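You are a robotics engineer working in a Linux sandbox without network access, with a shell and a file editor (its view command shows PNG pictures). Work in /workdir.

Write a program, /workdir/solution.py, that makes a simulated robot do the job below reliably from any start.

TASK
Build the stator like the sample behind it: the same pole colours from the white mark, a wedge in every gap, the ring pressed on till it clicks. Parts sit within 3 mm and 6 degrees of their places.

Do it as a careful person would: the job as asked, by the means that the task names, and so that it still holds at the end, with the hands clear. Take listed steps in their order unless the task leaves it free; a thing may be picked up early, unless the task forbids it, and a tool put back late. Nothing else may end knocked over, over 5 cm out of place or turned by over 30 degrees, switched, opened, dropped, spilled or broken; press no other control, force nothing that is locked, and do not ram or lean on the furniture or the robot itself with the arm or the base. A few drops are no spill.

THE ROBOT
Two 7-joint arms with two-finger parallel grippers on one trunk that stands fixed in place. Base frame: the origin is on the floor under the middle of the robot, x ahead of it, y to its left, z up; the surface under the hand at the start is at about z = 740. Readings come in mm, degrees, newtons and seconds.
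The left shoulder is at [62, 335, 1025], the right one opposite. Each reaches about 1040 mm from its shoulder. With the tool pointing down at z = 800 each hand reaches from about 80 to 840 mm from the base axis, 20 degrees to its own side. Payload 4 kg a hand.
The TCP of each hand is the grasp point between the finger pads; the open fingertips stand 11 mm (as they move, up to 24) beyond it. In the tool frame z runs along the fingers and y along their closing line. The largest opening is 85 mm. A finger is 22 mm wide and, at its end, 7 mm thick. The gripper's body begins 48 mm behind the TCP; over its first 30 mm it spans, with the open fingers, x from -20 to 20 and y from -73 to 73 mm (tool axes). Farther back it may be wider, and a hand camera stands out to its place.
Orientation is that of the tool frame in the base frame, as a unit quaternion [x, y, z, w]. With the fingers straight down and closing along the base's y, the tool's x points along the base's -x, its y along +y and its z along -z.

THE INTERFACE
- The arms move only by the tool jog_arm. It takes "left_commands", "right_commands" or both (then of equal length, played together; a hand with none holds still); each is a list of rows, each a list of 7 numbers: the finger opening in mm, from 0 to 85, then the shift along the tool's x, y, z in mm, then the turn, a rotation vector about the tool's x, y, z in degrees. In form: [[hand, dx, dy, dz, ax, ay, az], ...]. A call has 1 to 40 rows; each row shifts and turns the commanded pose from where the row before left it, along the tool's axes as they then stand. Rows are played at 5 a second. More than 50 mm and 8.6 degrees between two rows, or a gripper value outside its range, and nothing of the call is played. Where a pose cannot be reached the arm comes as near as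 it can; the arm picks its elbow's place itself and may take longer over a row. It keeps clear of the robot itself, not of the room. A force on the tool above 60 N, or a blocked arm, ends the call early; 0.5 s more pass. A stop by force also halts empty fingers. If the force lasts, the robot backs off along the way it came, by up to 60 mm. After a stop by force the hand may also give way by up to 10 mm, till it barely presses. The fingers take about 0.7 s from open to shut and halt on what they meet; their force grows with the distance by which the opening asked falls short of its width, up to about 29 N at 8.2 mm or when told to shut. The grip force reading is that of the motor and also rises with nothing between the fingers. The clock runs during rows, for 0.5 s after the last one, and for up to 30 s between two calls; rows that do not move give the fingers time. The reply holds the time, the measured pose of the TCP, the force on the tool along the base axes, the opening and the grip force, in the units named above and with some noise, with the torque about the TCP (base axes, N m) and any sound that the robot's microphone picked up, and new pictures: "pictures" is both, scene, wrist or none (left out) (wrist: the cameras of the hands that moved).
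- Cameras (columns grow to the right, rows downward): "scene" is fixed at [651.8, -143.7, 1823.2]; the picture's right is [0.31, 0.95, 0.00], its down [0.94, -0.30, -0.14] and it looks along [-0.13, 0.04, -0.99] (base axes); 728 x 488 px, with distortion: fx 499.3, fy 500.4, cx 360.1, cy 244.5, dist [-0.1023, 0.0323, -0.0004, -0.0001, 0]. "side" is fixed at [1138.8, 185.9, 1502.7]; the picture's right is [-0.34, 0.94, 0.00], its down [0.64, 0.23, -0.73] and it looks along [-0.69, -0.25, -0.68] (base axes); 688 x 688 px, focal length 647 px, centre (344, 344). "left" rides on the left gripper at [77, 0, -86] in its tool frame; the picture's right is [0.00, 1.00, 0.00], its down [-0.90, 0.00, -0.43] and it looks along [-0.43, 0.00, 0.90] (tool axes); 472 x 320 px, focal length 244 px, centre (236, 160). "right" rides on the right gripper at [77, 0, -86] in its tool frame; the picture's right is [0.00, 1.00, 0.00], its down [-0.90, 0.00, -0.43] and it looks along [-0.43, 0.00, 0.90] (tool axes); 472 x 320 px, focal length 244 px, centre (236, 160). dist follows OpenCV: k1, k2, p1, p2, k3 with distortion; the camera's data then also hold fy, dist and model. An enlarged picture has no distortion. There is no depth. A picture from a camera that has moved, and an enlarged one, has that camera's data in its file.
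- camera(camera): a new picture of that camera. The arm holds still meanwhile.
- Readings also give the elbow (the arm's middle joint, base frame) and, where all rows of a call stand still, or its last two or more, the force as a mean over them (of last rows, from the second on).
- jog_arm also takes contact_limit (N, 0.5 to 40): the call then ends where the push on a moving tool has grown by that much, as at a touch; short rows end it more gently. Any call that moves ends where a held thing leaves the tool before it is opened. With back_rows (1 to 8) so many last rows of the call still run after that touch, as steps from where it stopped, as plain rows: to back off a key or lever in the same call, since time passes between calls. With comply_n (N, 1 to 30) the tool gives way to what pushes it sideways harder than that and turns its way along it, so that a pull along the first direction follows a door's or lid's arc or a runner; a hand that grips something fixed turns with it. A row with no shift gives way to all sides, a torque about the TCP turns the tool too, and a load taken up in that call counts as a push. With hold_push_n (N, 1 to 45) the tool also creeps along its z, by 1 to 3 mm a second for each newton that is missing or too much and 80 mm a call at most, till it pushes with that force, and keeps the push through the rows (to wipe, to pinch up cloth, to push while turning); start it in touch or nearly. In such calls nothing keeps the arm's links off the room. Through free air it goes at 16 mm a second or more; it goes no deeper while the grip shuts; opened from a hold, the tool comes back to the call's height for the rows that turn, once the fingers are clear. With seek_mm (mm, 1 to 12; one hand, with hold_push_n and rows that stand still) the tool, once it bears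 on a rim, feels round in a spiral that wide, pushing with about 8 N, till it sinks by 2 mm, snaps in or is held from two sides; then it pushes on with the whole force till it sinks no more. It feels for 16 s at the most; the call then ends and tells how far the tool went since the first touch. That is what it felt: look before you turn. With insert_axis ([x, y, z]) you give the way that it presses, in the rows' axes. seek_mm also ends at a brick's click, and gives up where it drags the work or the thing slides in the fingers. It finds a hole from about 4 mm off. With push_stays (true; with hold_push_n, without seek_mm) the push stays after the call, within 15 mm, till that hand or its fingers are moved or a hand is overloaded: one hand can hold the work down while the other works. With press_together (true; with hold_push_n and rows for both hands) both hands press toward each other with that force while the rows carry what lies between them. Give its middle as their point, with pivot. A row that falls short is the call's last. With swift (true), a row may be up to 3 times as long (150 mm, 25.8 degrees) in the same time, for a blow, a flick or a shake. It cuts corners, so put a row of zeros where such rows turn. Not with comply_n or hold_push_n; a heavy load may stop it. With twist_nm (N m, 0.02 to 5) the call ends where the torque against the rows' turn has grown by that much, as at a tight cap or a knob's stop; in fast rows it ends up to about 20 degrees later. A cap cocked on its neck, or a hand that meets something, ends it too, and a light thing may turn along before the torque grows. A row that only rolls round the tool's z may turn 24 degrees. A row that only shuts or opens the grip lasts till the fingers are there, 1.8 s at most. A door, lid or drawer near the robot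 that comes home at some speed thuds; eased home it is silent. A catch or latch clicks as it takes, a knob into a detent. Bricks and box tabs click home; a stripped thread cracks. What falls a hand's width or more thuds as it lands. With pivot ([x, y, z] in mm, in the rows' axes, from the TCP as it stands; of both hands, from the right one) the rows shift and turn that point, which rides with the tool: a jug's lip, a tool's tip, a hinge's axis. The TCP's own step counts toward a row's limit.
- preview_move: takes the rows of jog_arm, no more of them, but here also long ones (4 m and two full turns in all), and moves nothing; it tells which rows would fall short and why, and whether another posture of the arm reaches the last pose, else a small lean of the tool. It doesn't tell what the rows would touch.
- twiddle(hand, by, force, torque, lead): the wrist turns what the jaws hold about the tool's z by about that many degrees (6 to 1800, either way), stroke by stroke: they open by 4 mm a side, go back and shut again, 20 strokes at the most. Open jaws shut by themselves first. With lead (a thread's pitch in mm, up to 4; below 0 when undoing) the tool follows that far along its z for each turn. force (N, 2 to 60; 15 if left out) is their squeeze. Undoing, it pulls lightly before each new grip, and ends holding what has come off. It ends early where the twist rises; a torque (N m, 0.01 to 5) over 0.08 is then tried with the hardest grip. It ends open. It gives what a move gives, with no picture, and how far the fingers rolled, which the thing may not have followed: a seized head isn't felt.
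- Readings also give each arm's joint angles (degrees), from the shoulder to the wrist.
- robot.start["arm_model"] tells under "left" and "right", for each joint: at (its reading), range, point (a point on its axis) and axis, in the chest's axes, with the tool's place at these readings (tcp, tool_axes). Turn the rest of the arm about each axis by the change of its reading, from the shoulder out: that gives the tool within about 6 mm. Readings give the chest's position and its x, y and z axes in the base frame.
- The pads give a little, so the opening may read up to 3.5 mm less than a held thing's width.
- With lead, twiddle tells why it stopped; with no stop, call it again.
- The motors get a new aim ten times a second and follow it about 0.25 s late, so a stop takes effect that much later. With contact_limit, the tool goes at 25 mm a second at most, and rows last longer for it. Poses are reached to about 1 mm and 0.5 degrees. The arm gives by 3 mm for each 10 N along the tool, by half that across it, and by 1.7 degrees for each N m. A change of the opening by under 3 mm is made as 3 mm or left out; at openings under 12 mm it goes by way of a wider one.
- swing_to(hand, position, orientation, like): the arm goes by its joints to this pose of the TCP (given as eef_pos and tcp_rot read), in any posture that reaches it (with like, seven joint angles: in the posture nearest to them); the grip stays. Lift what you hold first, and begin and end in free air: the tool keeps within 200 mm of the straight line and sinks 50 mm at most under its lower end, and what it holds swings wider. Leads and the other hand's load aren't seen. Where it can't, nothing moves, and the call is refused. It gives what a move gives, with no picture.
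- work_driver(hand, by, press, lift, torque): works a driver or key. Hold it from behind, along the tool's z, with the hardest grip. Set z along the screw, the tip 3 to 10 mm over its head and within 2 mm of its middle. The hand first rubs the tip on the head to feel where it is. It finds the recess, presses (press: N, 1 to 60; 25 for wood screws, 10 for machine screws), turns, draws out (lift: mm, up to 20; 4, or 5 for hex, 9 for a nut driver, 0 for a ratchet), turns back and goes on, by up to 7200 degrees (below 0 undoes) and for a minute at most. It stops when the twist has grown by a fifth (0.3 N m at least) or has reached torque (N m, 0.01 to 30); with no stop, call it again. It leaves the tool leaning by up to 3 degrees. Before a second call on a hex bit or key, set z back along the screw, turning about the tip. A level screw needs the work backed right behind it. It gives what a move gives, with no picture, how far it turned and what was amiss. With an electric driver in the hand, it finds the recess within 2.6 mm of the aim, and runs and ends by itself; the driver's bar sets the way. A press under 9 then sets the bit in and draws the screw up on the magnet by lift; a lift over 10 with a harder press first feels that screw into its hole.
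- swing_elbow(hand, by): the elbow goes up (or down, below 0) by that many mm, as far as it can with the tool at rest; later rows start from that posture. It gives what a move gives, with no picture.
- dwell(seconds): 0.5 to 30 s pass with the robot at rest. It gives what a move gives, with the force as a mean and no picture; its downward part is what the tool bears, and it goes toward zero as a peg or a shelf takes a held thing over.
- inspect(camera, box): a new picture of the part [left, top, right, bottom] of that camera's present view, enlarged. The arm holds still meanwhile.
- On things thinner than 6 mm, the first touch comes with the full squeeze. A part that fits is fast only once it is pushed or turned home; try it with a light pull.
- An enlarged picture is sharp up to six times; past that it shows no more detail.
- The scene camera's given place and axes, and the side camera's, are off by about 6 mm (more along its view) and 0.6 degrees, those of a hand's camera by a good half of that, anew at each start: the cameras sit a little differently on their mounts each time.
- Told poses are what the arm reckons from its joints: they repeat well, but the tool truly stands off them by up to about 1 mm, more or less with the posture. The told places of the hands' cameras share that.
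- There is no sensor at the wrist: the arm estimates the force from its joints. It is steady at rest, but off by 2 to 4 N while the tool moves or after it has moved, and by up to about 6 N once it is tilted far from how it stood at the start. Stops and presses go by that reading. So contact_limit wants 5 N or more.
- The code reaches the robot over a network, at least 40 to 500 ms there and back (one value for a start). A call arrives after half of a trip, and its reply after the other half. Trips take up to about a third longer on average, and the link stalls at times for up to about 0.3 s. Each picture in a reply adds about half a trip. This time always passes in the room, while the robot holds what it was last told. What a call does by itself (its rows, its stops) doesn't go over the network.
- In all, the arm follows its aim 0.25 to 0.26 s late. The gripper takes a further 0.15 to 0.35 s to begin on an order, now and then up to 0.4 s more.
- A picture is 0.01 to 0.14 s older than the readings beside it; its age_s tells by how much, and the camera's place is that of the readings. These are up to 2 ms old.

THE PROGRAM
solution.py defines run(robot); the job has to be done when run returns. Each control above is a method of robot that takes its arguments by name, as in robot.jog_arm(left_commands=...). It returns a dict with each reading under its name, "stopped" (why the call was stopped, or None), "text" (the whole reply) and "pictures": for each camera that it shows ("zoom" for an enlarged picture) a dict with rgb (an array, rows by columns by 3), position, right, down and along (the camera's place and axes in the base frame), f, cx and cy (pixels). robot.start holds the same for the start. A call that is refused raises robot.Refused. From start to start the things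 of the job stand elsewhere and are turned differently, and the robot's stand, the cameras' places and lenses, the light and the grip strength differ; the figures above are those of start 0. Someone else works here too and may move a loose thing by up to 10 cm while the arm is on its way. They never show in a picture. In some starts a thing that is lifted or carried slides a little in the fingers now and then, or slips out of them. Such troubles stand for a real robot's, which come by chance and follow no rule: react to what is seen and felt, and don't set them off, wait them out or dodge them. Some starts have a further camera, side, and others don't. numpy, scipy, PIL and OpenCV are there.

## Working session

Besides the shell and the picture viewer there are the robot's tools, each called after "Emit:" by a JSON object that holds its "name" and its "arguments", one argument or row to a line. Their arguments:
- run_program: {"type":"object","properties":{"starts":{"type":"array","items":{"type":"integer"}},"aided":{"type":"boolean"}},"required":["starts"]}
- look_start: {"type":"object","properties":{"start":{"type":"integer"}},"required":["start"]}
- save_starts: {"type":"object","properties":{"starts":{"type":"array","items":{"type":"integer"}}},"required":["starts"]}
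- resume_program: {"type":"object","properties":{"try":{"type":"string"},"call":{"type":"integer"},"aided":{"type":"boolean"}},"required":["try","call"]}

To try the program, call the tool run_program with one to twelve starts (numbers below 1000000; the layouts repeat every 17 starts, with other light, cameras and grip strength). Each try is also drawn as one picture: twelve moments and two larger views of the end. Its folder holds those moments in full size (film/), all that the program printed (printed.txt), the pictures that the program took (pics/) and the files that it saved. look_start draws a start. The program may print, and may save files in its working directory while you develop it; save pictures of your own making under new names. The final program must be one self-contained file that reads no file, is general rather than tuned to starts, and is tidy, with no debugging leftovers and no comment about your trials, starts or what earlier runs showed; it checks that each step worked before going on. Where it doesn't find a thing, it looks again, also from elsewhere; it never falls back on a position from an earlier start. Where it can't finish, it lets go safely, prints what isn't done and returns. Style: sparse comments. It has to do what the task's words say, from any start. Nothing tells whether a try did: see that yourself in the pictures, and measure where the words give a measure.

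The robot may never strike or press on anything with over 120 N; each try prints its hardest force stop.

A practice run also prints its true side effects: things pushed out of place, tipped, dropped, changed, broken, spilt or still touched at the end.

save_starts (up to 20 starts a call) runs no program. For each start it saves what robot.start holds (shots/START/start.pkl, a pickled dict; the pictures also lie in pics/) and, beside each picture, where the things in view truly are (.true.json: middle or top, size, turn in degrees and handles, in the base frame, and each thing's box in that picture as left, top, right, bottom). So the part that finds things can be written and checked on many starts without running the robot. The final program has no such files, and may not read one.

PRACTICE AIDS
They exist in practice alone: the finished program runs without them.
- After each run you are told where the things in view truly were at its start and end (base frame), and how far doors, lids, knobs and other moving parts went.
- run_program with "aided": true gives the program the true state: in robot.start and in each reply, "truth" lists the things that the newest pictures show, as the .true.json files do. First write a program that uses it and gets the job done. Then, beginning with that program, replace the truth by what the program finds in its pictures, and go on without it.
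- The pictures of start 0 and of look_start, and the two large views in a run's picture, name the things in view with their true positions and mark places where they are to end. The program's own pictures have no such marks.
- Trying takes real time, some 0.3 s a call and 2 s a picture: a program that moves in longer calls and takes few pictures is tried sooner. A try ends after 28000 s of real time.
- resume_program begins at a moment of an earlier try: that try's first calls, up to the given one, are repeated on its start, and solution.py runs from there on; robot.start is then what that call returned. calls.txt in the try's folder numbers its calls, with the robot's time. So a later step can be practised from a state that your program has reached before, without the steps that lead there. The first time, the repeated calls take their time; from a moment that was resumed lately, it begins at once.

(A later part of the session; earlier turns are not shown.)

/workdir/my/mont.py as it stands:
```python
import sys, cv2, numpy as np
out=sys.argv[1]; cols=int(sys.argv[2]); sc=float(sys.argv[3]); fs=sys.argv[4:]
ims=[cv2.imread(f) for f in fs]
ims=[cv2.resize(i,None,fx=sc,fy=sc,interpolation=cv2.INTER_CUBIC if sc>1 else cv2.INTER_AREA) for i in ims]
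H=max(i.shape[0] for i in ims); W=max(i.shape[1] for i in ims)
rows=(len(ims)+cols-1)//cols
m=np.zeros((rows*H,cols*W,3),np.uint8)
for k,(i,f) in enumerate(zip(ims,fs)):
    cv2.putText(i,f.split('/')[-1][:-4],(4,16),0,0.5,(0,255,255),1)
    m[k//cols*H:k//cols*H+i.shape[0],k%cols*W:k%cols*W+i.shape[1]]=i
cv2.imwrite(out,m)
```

Emit:
{"name": "run_program", "arguments": {
  "starts": [0]
}}

```text
start 0: the program ran to its end; ended at 116 s after 83 calls; force stops 0; side effects: none; picture: runs/003_start0/film.png
truly, at the start (base frame, mm): red pole middle [645.0, 89.0, 773.0], turned -60.0 degrees; coil wedge middle [383.0, -382.0, 766.0], turned -93.0 degrees; yellow pole middle [415.0, -97.0, 773.0], turned -172.0 degrees; coil wedge middle [414.0, -307.0, 766.0], turned -86.0 degrees; blue pole middle [412.0, 75.0, 773.0], turned 157.0 degrees; coil wedge middle [396.0, -506.0, 766.0], turned 164.0 degrees; red pole middle [628.0, 213.0, 773.0], turned 143.0 degrees; coil wedge middle [428.0, -370.0, 766.0], turned -9.0 degrees; yellow pole middle [507.0, -13.0, 773.0], turned 60.0 degrees; coil wedge middle [500.0, -286.0, 766.0], turned 76.0 degrees; blue pole middle [514.0, 109.0, 773.0], turned 163.0 degrees; coil wedge middle [496.0, -476.0, 766.0], turned -138.0 degrees; locking ring middle [693.0, -388.0, 756.0], turned -112.0 degrees
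truly, at the end (base frame, mm): red pole middle [645.0, 89.0, 773.0], turned -60.0 degrees; coil wedge middle [383.0, -382.0, 766.0], turned -93.0 degrees; yellow pole middle [415.0, -97.0, 773.0], turned -172.0 degrees; coil wedge middle [414.0, -307.0, 766.0], turned -86.0 degrees; blue pole middle [412.0, 75.0, 773.0], turned 157.0 degrees; coil wedge middle [396.0, -506.0, 766.0], turned 164.0 degrees; red pole middle [628.0, 213.0, 773.0], turned 143.0 degrees; coil wedge middle [428.0, -370.0, 766.0], turned -9.0 degrees; yellow pole middle [507.0, -13.0, 773.0], turned 60.0 degrees; coil wedge middle [500.0, -286.0, 766.0], turned 76.0 degrees; blue pole middle [514.0, 109.0, 773.0], turned 163.0 degrees; coil wedge middle [496.0, -476.0, 766.0], turned -138.0 degrees; locking ring middle [693.0, -388.0, 756.0], turned -112.0 degrees; sample stator middle [784.0, -87.0, 815.0], turned -88.0 degrees
short [545, -163, 795] -60 -20 None
short [545, -163, 795] 0 -20 None
short [470, -163, 785] 0 -35 None
short [496, -476, 772] -90 25 None
short [693, -388, 755] 0 0 None
short [693, -388, 755] -180 0 None
short [667, -453, 760] -90 0 None
```

```bash
cd /workdir; ls runs/003_start0; find . -name geo.pkl; python3 -c "
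import pickle,cv2,glob
f=glob.glob('**/geo.pkl',recursive=True)[0]
L=pickle.load(open(f,'rb'))
import os; os.makedirs('my/geo',exist_ok=True)
pickle.dump(L,open('my/geo/geo.pkl','wb'))
for i,l in enumerate(L): cv2.imwrite(f'my/geo/{i:02d}.png',l['pic']['rgb'][:,:,::-1]); print(i,l['pos'],l['joints'])
" | head -60; python3 my/mont.py my/a.png 4 1 my/geo/0*.png my/geo/1[0-4].png;  python3 my/mont.py my/b.png 4 1 my/geo/1[5-9].png my/geo/2*.png my/geo/30.png; python3 my/mont.py my/c.png 4 1 my/geo/3[1-9].png my/geo/4*.png
```

```text
calls.txt
film
film.png
geo.pkl
pics
printed.txt
solution.py
./runs/003_start0/geo.pkl
0 [ 529.7 -162.9  903.3] [-14.8, 51.0, -66.5, 86.8, 47.8, 74.0, 122.5]
1 [ 537.4 -149.8  903.3] [-7.7, 45.5, -52.5, 84.5, 37.8, 68.8, 69.7]
2 [ 552.7 -149.5  903.4] [-0.4, 41.8, -36.6, 81.3, 25.8, 65.6, 20.2]
3 [ 560.2 -163.1  903.3] [5.7, 38.8, -21.9, 81.1, 15.1, 63.1, -30.2]
4 [ 552.6 -176.7  903.1] [12.8, 35.5, -7.2, 84.5, 4.8, 60.1, -80.7]
5 [ 537.4 -176.5  902.9] [23.5, 33.6, 9.3, 87.9, -5.9, 59.0, -132.6]
6 [ 576.3 -216.9  902. ] [-5.3, 44.1, -14.2, 72.9, -8.7, 72.4, -62.3]
7 [ 524.5 -162.6  917.2] [14.4, 23.1, -14.0, 108.4, 26.2, 33.7, -46.4]
8 [ 576.5 -108.9  902. ] [19.1, 57.4, -27.6, 48.5, 30.4, 96.9, 19.8]
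9 [ 533.1 -108.8  902.2] [17.0, 46.7, -36.3, 75.7, 42.7, 80.9, 42.4]
10 [ 531.9 -108.5  902.3] [17.0, 46.6, -36.4, 76.0, 42.7, 80.7, 42.6]
11 [ 539.5 -142.6  859.9] [-23.9, 55.0, -57.4, 88.8, 23.2, 53.5, 71.7]
12 [ 559.5 -227.8  872. ] [-14.5, 45.6, -46.1, 87.1, 35.3, 62.5, 63.2]
13 [ 535.1 -121.2  857.6] [17.4, 49.2, -33.6, 79.9, 45.0, 75.3, 40.1]
14 [ 558.3 -224.1  931. ] [-25.1, 45.3, -54.6, 81.7, 23.8, 67.9, 74.4]
15 [ 244.  -253.3  861.6] [-56.7, 22.9, -72.7, 143.6, 17.0, 29.7, 73.2]
16 [ 252.6 -255.8  861.1] [-45.1, 15.8, -53.9, 142.5, -1.5, 29.3, 36.1]
17 [ 254.5 -264.2  858.5] [-33.0, 12.6, -35.6, 142.9, -12.8, 30.0, -8.1]
18 [ 247.2 -270.2  857.8] [-22.0, 10.0, -20.6, 144.5, -19.3, 31.0, -58.8]
19 [ 239.7 -267.9  858.5] [-40.9, 12.0, -43.4, 144.9, -10.3, 29.4, -130.0]
20 [ 238.6 -227.8  852.2] [9.3, 17.1, -41.9, 139.8, 33.1, 39.5, -155.9]
21 [ 235.1 -233.   851.2] [-3.3, 19.7, -61.9, 144.8, 48.0, 40.4, -163.2]
22 [ 298.2 -236.   844.7] [-29.6, 71.9, -86.3, 111.7, 45.3, 87.3, -46.9]
23 [ 204.6 -381.4  833.2] [-57.1, 72.5, -90.1, 131.0, 48.7, 89.5, -39.8]
24 [ 158.6 -406.9  843. ] [-86.6, 72.4, -109.2, 145.0, 49.7, 84.4, -31.7]
25 [ 147.1 -442.4  839.7] [-101.4, 52.4, -89.7, 142.6, 49.6, 66.3, -90.2]
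26 [ 123.9 -436.3  847.7] [-107.7, 42.8, -86.9, 145.0, 44.7, 59.6, -142.9]
27 [ 123.6 -434.1  847.8] [-107.1, 42.8, -86.8, 145.1, 44.4, 59.5, -139.4]
28 [ 160.3 -446.8  828.6] [-88.2, 78.6, -89.3, 126.5, 47.5, 94.0, -69.1]
29 [ -86.8 -725.7  938.1] [-130.7, 63.4, -85.9, 89.9, 67.6, 116.6, 11.2]
30 [  -1.9 -774.6  867.7] [-98.4, 65.5, -47.9, 72.0, 59.6, 112.4, 13.8]
31 [500.8 109.1 879. ] [14.8, 36.1, -18.7, 90.8, 13.3, 55.2, 142.3]
32 [507.8  97.5 878.3] [24.8, 36.0, -4.1, 88.5, 3.0, 55.8, 90.4]
33 [520.8  97.9 878.3] [33.9, 37.2, 12.1, 86.7, -8.8, 57.1, 40.6]
34 [527.3 108.9 878.1] [41.8, 38.8, 27.9, 87.1, -20.3, 59.0, -8.5]
35 [520.8 120.2 878.9] [50.4, 41.0, 44.0, 89.9, -31.3, 61.6, -58.4]
36 [507.3 119.8 878.3] [58.7, 45.2, 58.8, 92.6, -41.6, 66.5, -110.1]
37 [503.5  78.7 864.5] [71.9, 53.6, 55.9, 83.5, -19.2, 65.0, -90.1]
38 [482.4 108.7 865.1] [60.5, 28.3, 31.8, 119.7, -1.6, 14.6, -33.1]
39 [493.1  40.5 864.2] [49.5, 49.1, 2.2, 73.2, 24.7, 75.4, 49.2]
40 [445.7 129.5 863.6] [31.3, 21.2, -1.9, 133.9, 116.8, 9.4, 49.2]
```

View /workdir/my/a.png

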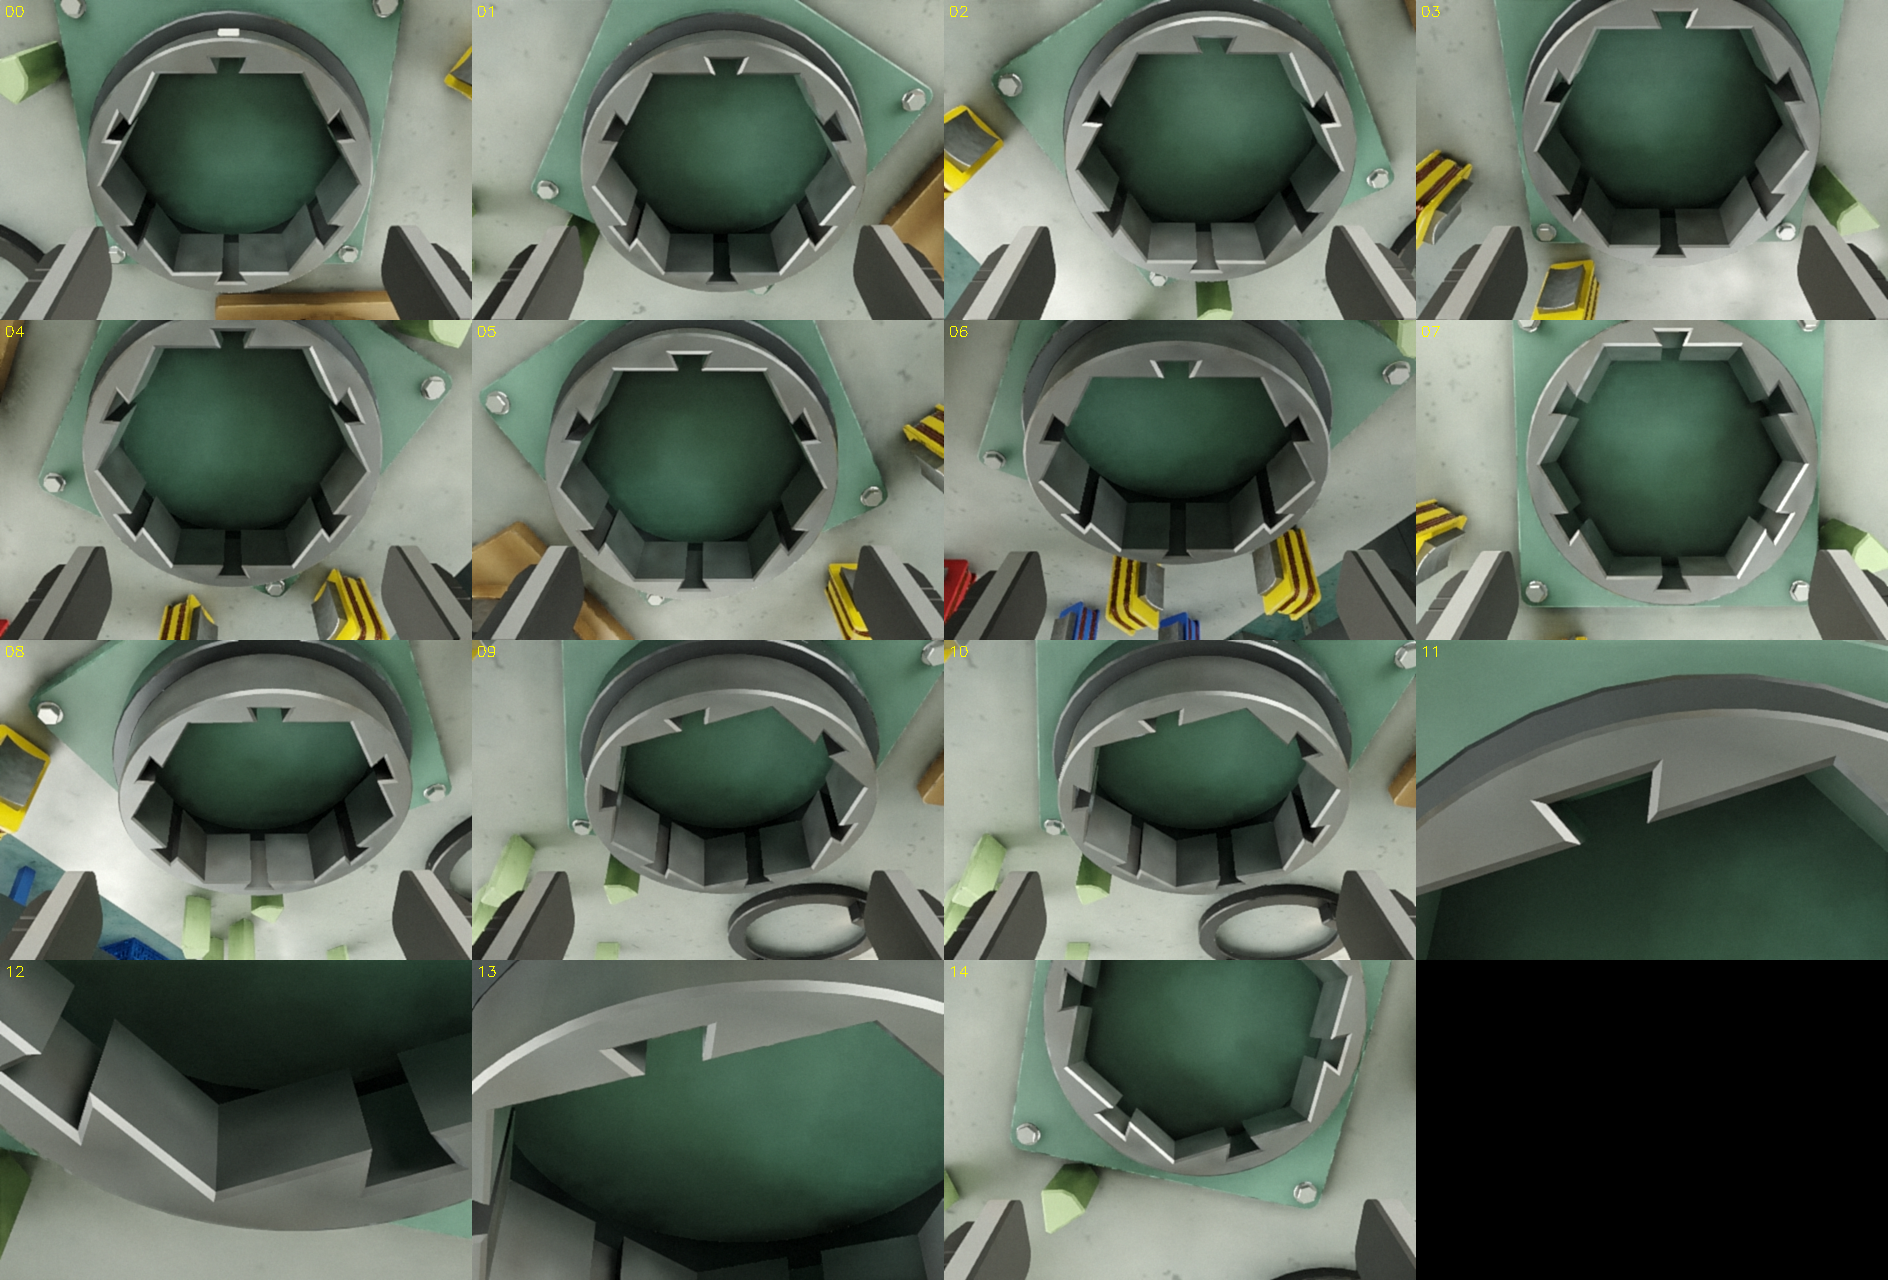

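View /workdir/my/b.png

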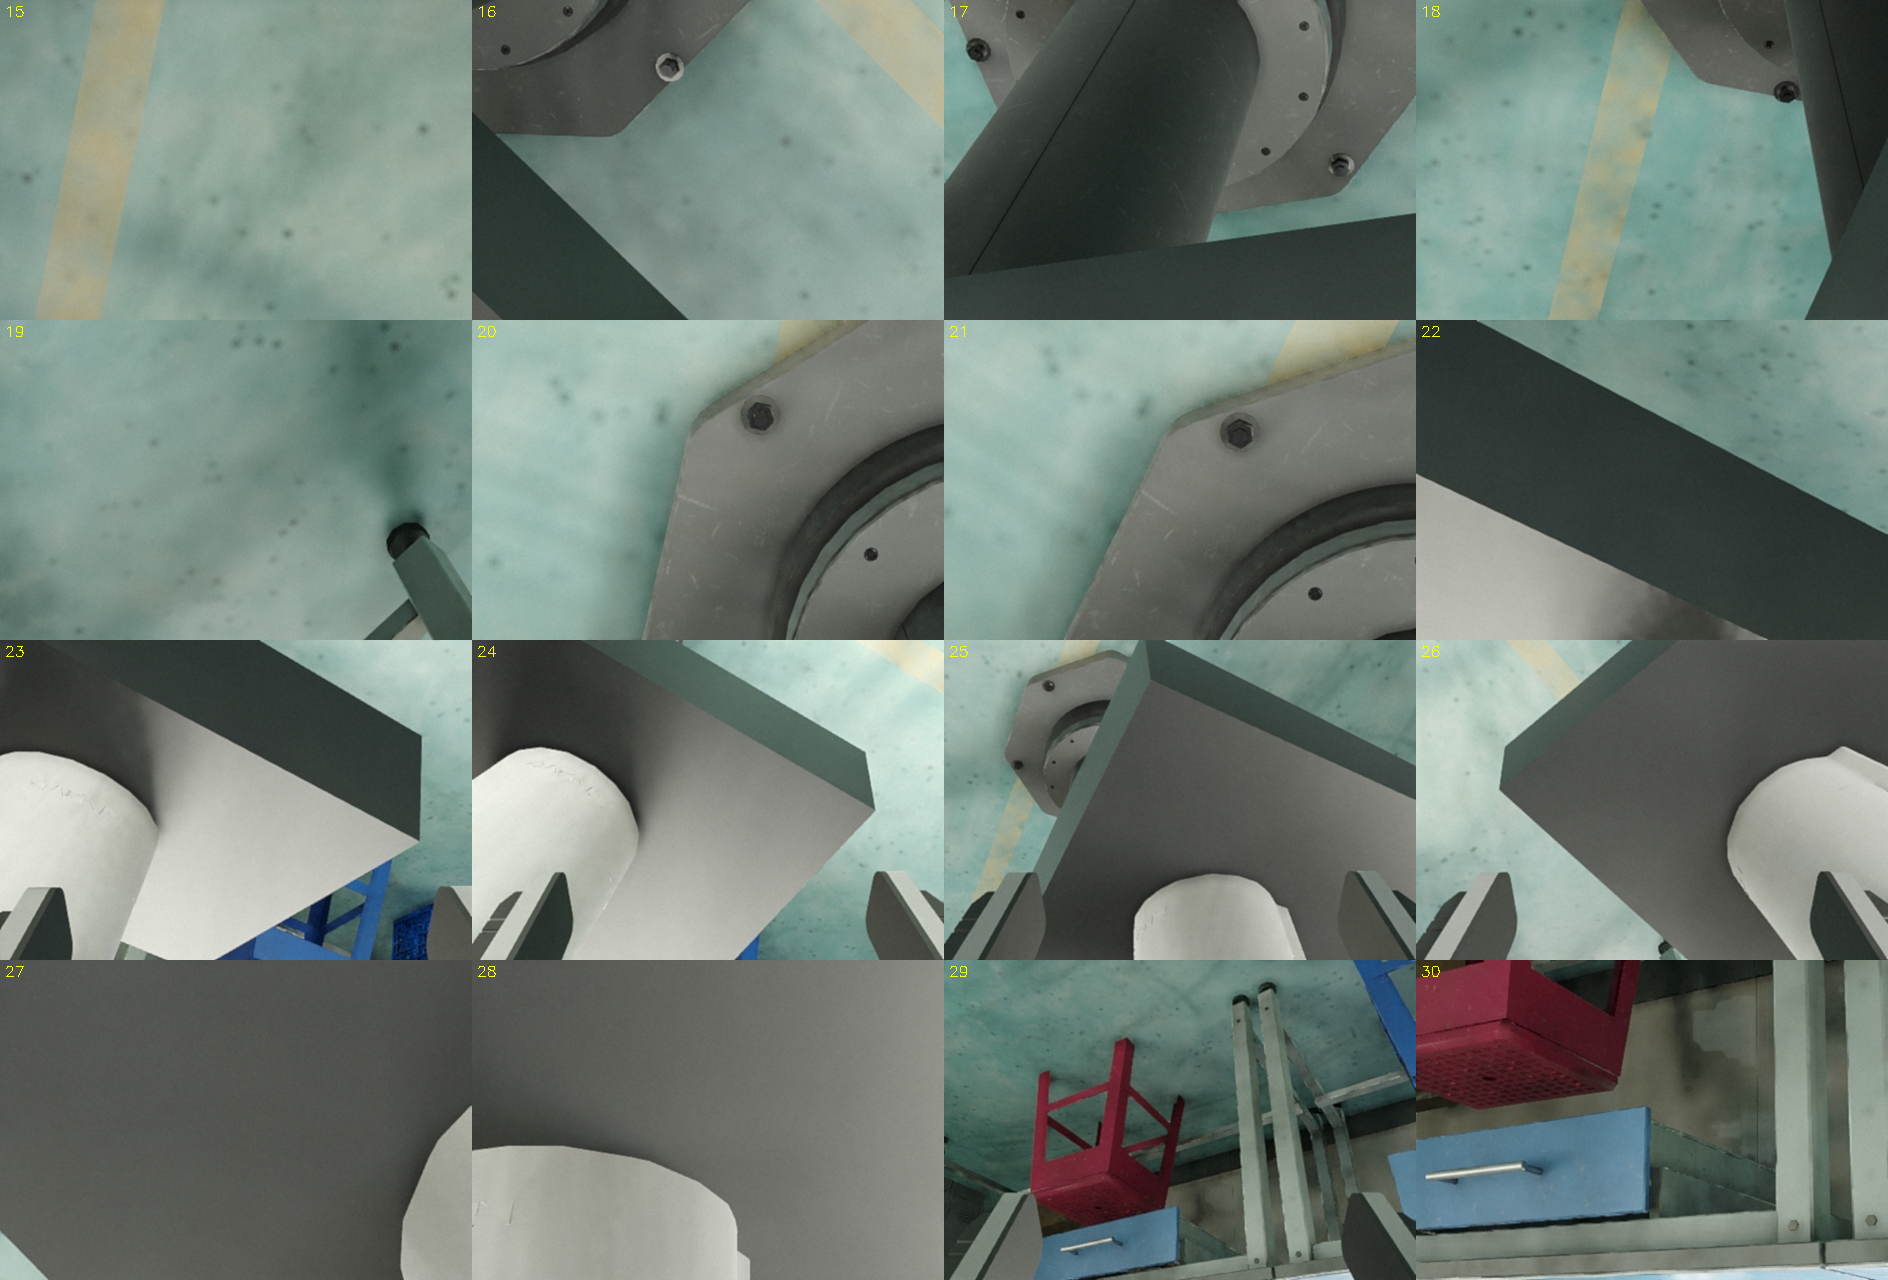

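View /workdir/my/c.png

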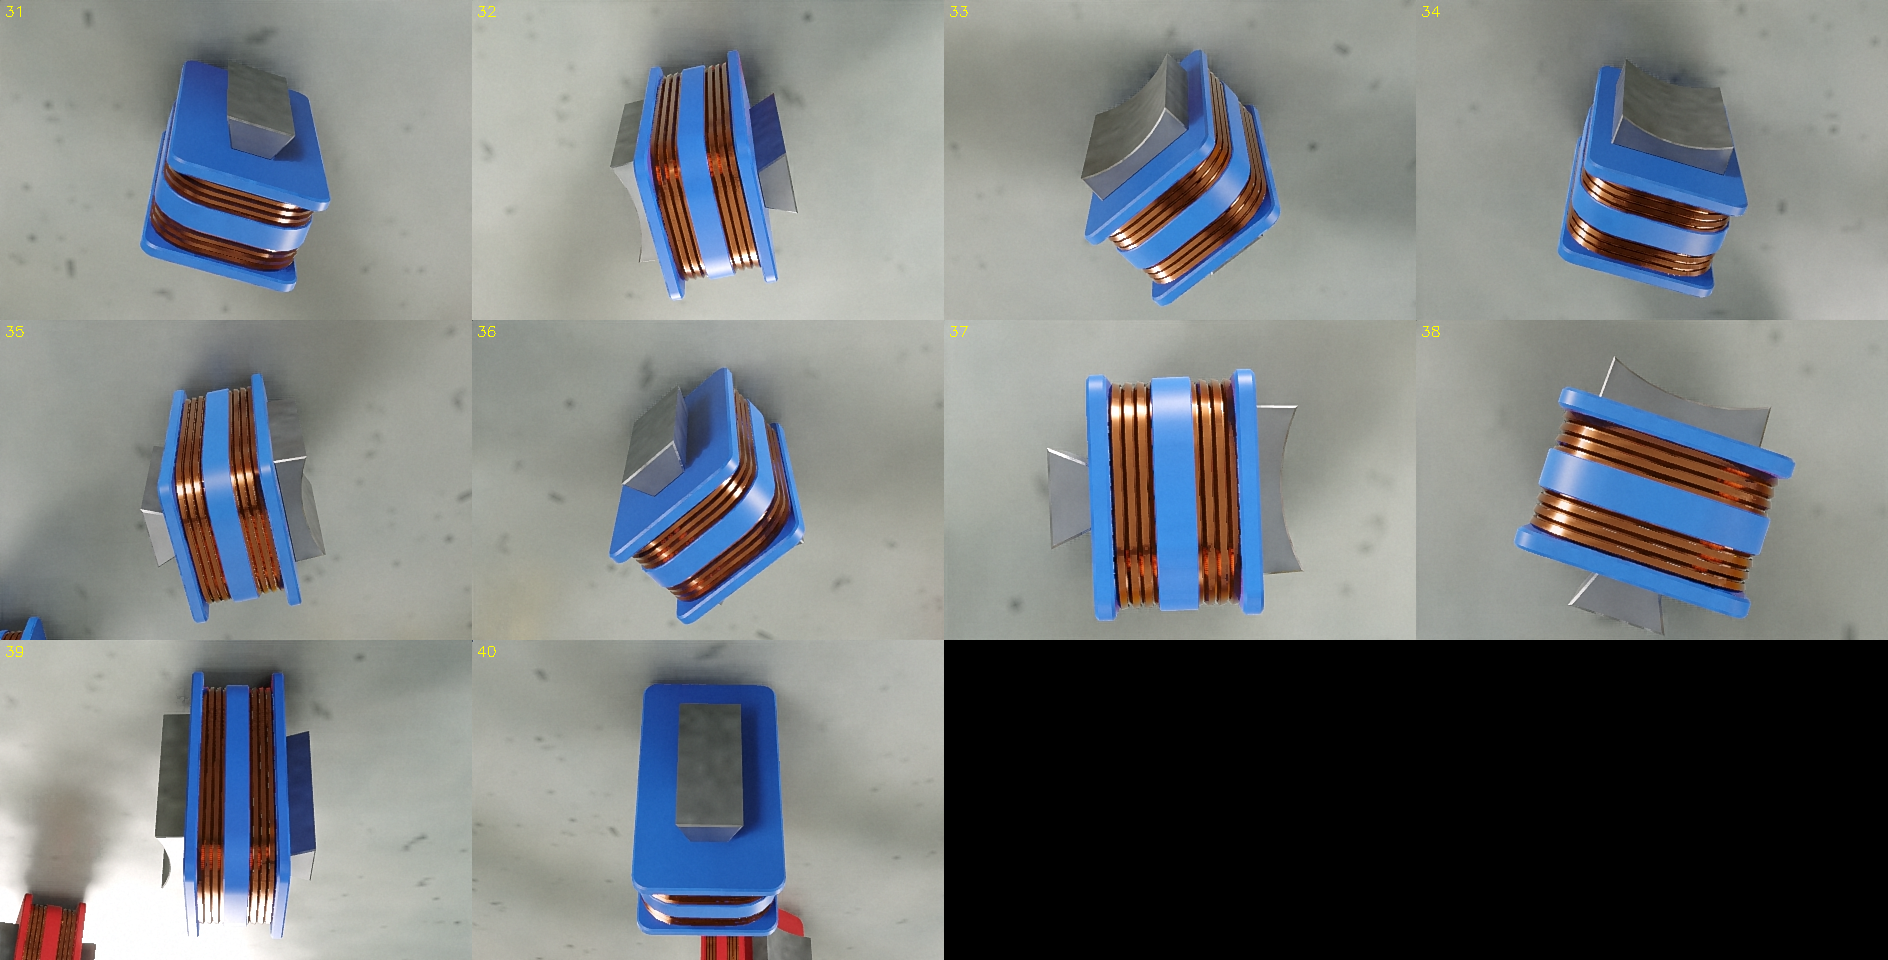

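```bash
cd /workdir; cat > my/lib1.py <<'EOF'
import numpy as np, cv2
from scipy.spatial.transform import Rotation as Rot

def rot(v): return Rot.from_rotvec(np.asarray(v, float), degrees=True).as_matrix()
def rz(a): return rot([0,0,a])
R0 = np.diag([-1.,1,-1])
def down(yaw, tilt=0.0): return rz(yaw) @ R0 @ rot([0,tilt,0])
def split(R, near):
    z = R[:,2]; ax = np.cross([0,0,-1.], z); s = np.linalg.norm(ax)
    lean = ax/s*np.degrees(np.arctan2(s,-z[2])) if s>1e-9 else np.zeros(3)
    M = rot(-lean) @ R @ R0
    yaw = np.degrees(np.arctan2(M[1,0],M[0,0]))
    return near + (yaw-near+180)%360-180, lean

class Arm:
    def __init__(s, robot, side):
        s.r = robot; s.side = side; s.sign = 1 if side=='left' else -1
        s.yaw = 0; s.upd(robot.start); s.sync(); s.g = 85
    def sync(s):
        s.p = s.pos.copy(); s.R = s.rot.copy(); s.yaw, s.lean = split(s.R, s.yaw)
    def upd(s, rep):
        s.rep = rep
        s.pos = np.array(rep[s.side+'_eef_pos'], float); s.rot = Rot.from_quat(rep[s.side+'_tcp_rot']).as_matrix()
        s.force = np.array(rep[s.side+'_contact_force']); s.width = rep[s.side+'_grip_width']
    def rows(s, p, R, g, step=45, turn=8, yaw=None):
        p = np.array(p, float)
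        y1, l1 = split(R, s.sign*150 if yaw is None else yaw)
        n = int(max(1, np.ceil(np.linalg.norm(p-s.p)/step), np.ceil((abs(y1-s.yaw)+np.linalg.norm(l1-s.lean))/turn)))
        out = []; Rc = s.R
        for i in range(1,n+1):
            t=i/n; Rn = rot(s.lean+(l1-s.lean)*t) @ rz(s.yaw+(y1-s.yaw)*t) @ R0
            out.append([g, *(Rc.T @ (p-s.p)/n), *Rot.from_matrix(Rc.T@Rn).as_rotvec(degrees=True)])
            Rc = Rn
        s.p = p; s.R = R; s.g = g; s.yaw=y1; s.lean=l1
        return [[float(x) for x in r] for r in out]
    def go(s, p, R=None, g=None, step=45, hold=0, **kw):
        y0=s.yaw
        rows = s.rows(p, s.R if R is None else R, s.g if g is None else g, step)
        rows += [[float(s.g),0,0,0,0,0,0]]*hold
        while rows:
            rep = s.r.jog_arm(**{s.side+'_commands': rows[:40]}, **kw); rows = rows[40:]
            s.upd(rep)
            if rep['stopped'] or 'out of reach' in rep['text'] or 'short by' in rep['text']:
                print('!!', rep['stopped'], [l for l in rep['text'].split('\n') if 'short' in l])
                s.yaw=(y0+s.yaw)/2; s.sync(); break
        return rep
    def grip(s, g, n=2):
        s.g=g; rep=s.r.jog_arm(**{s.side+'_commands': [[float(g),0,0,0,0,0,0]]*n}); s.upd(rep); return rep

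CAM = np.array([77,0,-86.]); ALONG = np.array([-0.43,0,0.903])
def project(pic, P):
    d = np.asarray(P, float) - pic['position']
    z = d @ pic['along']
    return np.stack([pic['cx'] + pic['f']*(d@pic['right'])/z, pic['cy'] + pic['f']*(d@pic['down'])/z], -1)
LOG=[]
def snap(robot, A, box=None, tag=''):
    z = robot.inspect(camera=A.side, box=box)['pictures']['zoom'] if box else robot.camera(camera=A.side)['pictures'][A.side]
    LOG.append(dict(side=A.side, pos=A.pos, rot=A.rot, pic=z, tag=tag, width=A.width, joints=A.rep[A.side+'_joint angles']))
def view(robot, A, target, yaw, tilt, dist, size):
    R = down(yaw, tilt)
    p = np.array(target,float) - R@(CAM + ALONG*dist)
    A.go(p, R, hold=2)
    h = max(244*size/dist/2, 27); w = h*472/320
    snap(robot, A, [int(236-w),int(160-h),int(236+w),int(160+h)], str(target))
EOF
cat my/lib1.py > solution.py; cat >> solution.py <<'EOF'

def run(robot):
    import pickle
    L = Arm(robot,'left'); R = Arm(robot,'right')
    L.go([350,450,1000],down(60))
    rep=robot.preview_move(right_commands=[[85,-300,0,100,0,0,0],[85,0,0,0,0,0,170],[85,0,0,0,0,0,170],[85,0,0,0,0,0,100]]); print(rep)
    rep=robot.preview_move(right_commands=[[85,-100,0,100,0,0,0]]); print(rep)
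    W=[496,-476,772]
    for yaw in (0,-60,-120,-180,-240,-300):
        view(robot,R,W,yaw,0,200,60)
    view(robot,R,W,-180,25,190,45)
    view(robot,R,W,-90,25,190,45)
    view(robot,R,W,-48,-30,200,70)
    view(robot,R,W,0,-30,200,70)
    G=[693,-388,755]
    view(robot,R,G,-10,-30,260,160)
    view(robot,R,G,-10,0,240,180)
    view(robot,R,G,-90,0,240,180)
    view(robot,R,G,-180,10,240,180)
    view(robot,R,[667,-453,760],-112,0,200,60)
    view(robot,R,[667,-453,760],-22,-20,200,60)
    view(robot,R,[784,-87,810],-10,-15,260,190)
    view(robot,R,[714,-90,800],-10,-35,260,90)
    view(robot,R,[470,-163,785],-10,-35,200,80)
    view(robot,R,[485,-163,800],-10,20,170,45)
    view(robot,R,[605,-163,795],-10,0,180,60)
    view(robot,R,[605,-163,785],-10,-30,220,70)
    pickle.dump(LOG,open('geo2.pkl','wb'))
EOF
```

```text
(no output)
```

Emit:
{"name": "run_program", "arguments": {
  "starts": [0],
  "aided": true
}}

```text
start 0: the program ran to its end; ended at 72 s after 47 calls; force stops 0; side effects: none; picture: runs/004_start0/film.png
truly, at the start (base frame, mm): red pole middle [645.0, 89.0, 773.0], turned -60.0 degrees; coil wedge middle [383.0, -382.0, 766.0], turned -93.0 degrees; yellow pole middle [415.0, -97.0, 773.0], turned -172.0 degrees; coil wedge middle [414.0, -307.0, 766.0], turned -86.0 degrees; blue pole middle [412.0, 75.0, 773.0], turned 157.0 degrees; coil wedge middle [396.0, -506.0, 766.0], turned 164.0 degrees; red pole middle [628.0, 213.0, 773.0], turned 143.0 degrees; coil wedge middle [428.0, -370.0, 766.0], turned -9.0 degrees; yellow pole middle [507.0, -13.0, 773.0], turned 60.0 degrees; coil wedge middle [500.0, -286.0, 766.0], turned 76.0 degrees; blue pole middle [514.0, 109.0, 773.0], turned 163.0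 degrees; coil wedge middle [496.0, -476.0, 766.0], turned -138.0 degrees; locking ring middle [693.0, -388.0, 756.0], turned -112.0 degrees
truly, at the end (base frame, mm): red pole middle [645.0, 89.0, 773.0], turned -60.0 degrees; coil wedge middle [383.0, -382.0, 766.0], turned -93.0 degrees; yellow pole middle [415.0, -97.0, 773.0], turned -172.0 degrees; coil wedge middle [414.0, -307.0, 766.0], turned -86.0 degrees; blue pole middle [412.0, 75.0, 773.0], turned 157.0 degrees; coil wedge middle [396.0, -506.0, 766.0], turned 164.0 degrees; red pole middle [628.0, 213.0, 773.0], turned 143.0 degrees; coil wedge middle [428.0, -370.0, 766.0], turned -9.0 degrees; yellow pole middle [507.0, -13.0, 773.0], turned 60.0 degrees; coil wedge middle [500.0, -286.0, 766.0], turned 76.0 degrees; blue pole middle [514.0, 109.0, 773.0], turned 163.0 degrees; coil wedge middle [496.0, -476.0, 766.0], turned -138.0 degrees; locking ring middle [693.0, -388.0, 756.0], turned -112.0 degrees; sample stator middle [784.0, -87.0, 815.0], turned -88.0 degrees
edge', 'centre': [500.0, -286.0, 766.0], 'size': [26.0, 25.0, 52.0], 'yaw': 76.0, 'tilt': 0, 'foot_top_z': [740.0, 792.0]}, {'name': 'blue pole', 'centre': [514.0, 109.0, 773.0], 'size': [38.0, 37.0, 66.0], 'yaw': 163.0, 'tilt': 0, 'foot_top_z': [740.0, 806.0]}, {'name': 'coil wedge', 'centre': [496.0, -476.0, 766.0], 'size': [26.0, 25.0, 52.0], 'yaw': -138.0, 'tilt': 0, 'foot_top_z': [740.0, 792.0]}, {'name': 'locking ring', 'centre': [693.0, -388.0, 756.0], 'size': [161.0, 161.0, 31.0], 'yaw': -112.0, 'tilt': 0, 'foot_top_z': [740.0, 771.0]}], 'pictures': {}}
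{'stopped': None, 'text': 'every row is in reach', 'every row is in reach': '', 'truth': [{'name': 'red pole', 'centre': [645.0, 89.0, 773.0], 'size': [38.0, 37.0, 66.0], 'yaw': -60.0, 'tilt': 0, 'foot_top_z': [740.0, 806.0]}, {'name': 'coil wedge', 'centre': [383.0, -382.0, 766.0], 'size': [26.0, 25.0, 52.0], 'yaw': -93.0, 'tilt': 0, 'foot_top_z': [740.0, 792.0]}, {'name': 'yellow pole', 'centre': [415.0, -97.0, 773.0], 'size': [38.0, 37.0, 66.0], 'yaw': -172.0, 'tilt': 0, 'foot_top_z': [740.0, 806.0]}, {'name': 'coil wedge', 'centre': [414.0, -307.0, 766.0], 'size': [26.0, 25.0, 52.0], 'yaw': -86.0, 'tilt': 0, 'foot_top_z': [740.0, 792.0]}, {'name': 'blue pole', 'centre': [412.0, 75.0, 773.0], 'size': [38.0, 37.0, 66.0], 'yaw': 157.0, 'tilt': 0, 'foot_top_z': [740.0, 806.0]}, {'name': 'coil wedge', 'centre': [396.0, -506.0, 766.0], 'size': [26.0, 25.0, 52.0], 'yaw': 164.0, 'tilt': 0, 'foot_top_z': [740.0, 792.0]}, {'name': 'red pole', 'centre': [628.0, 213.0, 773.0], 'size': [38.0, 37.0, 66.0], 'yaw': 143.0, 'tilt': 0, 'foot_top_z': [740.0, 806.0]}, {'name': 'coil wedge', 'centre': [428.0, -370.0, 766.0], 'size': [26.0, 25.0, 52.0], 'yaw': -9.0, 'tilt': 0, 'foot_top_z': [740.0, 792.0]}, {'name': 'yellow pole', 'centre': [507.0, -13.0, 773.0], 'size': [38.0, 37.0, 66.0], 'yaw': 60.0, 'tilt': 0, 'foot_top_z': [740.0, 806.0]}, {'name': 'coil wedge', 'centre': [500.0, -286.0, 766.0], 'size': [26.0, 25.0, 52.0], 'yaw': 76.0, 'tilt': 0, 'foot_top_z': [740.0, 792.0]}, {'name': 'blue pole', 'centre': [514.0, 109.0, 773.0], 'size': [38.0, 37.0, 66.0], 'yaw': 163.0, 'tilt': 0, 'foot_top_z': [740.0, 806.0]}, {'name': 'coil wedge', 'centre': [496.0, -476.0, 766.0], 'size': [26.0, 25.0, 52.0], 'yaw': -138.0, 'tilt': 0, 'foot_top_z': [740.0, 792.0]}, {'name': 'locking ring', 'centre':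 [693.0, -388.0, 756.0], 'size': [161.0, 161.0, 31.0], 'yaw': -112.0, 'tilt': 0, 'foot_top_z': [740.0, 771.0]}], 'pictures': {}}
```

```bash
cd /workdir; cut -c1-500 runs/004_start0/printed.txt | head -3; python3 -c "
import pickle,cv2,glob
L=pickle.load(open('runs/004_start0/geo2.pkl','rb'))
pickle.dump(L,open('my/geo/geo2.pkl','wb'))
for i,l in enumerate(L): cv2.imwrite(f'my/geo/b{i:02d}.png',l['pic']['rgb'][:,:,::-1])
" | head -60; python3 my/mont.py my/a.png 4 1 my/geo/b*.png
```

```text
{'stopped': None, 'text': 'right hand would fall short: row 1, 2, 3, 4 (row 1: joint 4, 7 at its end (1 is at the shoulder); short by 33.0 mm and 0.0 degrees; no clear posture reaches the last pose from here; it does with the tool turned by [3.0, -15.0, 0.0] degrees about the base axes)', 'right hand would fall short': 'row 1, 2, 3, 4 (row 1: joint 4, 7 at its end (1 is at the shoulder); short by 33.0 mm and 0.0 degrees; no clear posture reaches the last pose from here; it does with the tool tur
{'stopped': None, 'text': 'every row is in reach', 'every row is in reach': '', 'truth': [{'name': 'red pole', 'centre': [645.0, 89.0, 773.0], 'size': [38.0, 37.0, 66.0], 'yaw': -60.0, 'tilt': 0, 'foot_top_z': [740.0, 806.0]}, {'name': 'coil wedge', 'centre': [383.0, -382.0, 766.0], 'size': [26.0, 25.0, 52.0], 'yaw': -93.0, 'tilt': 0, 'foot_top_z': [740.0, 792.0]}, {'name': 'yellow pole', 'centre': [415.0, -97.0, 773.0], 'size': [38.0, 37.0, 66.0], 'yaw': -172.0, 'tilt': 0, 'foot_top_z': [740.0,
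```

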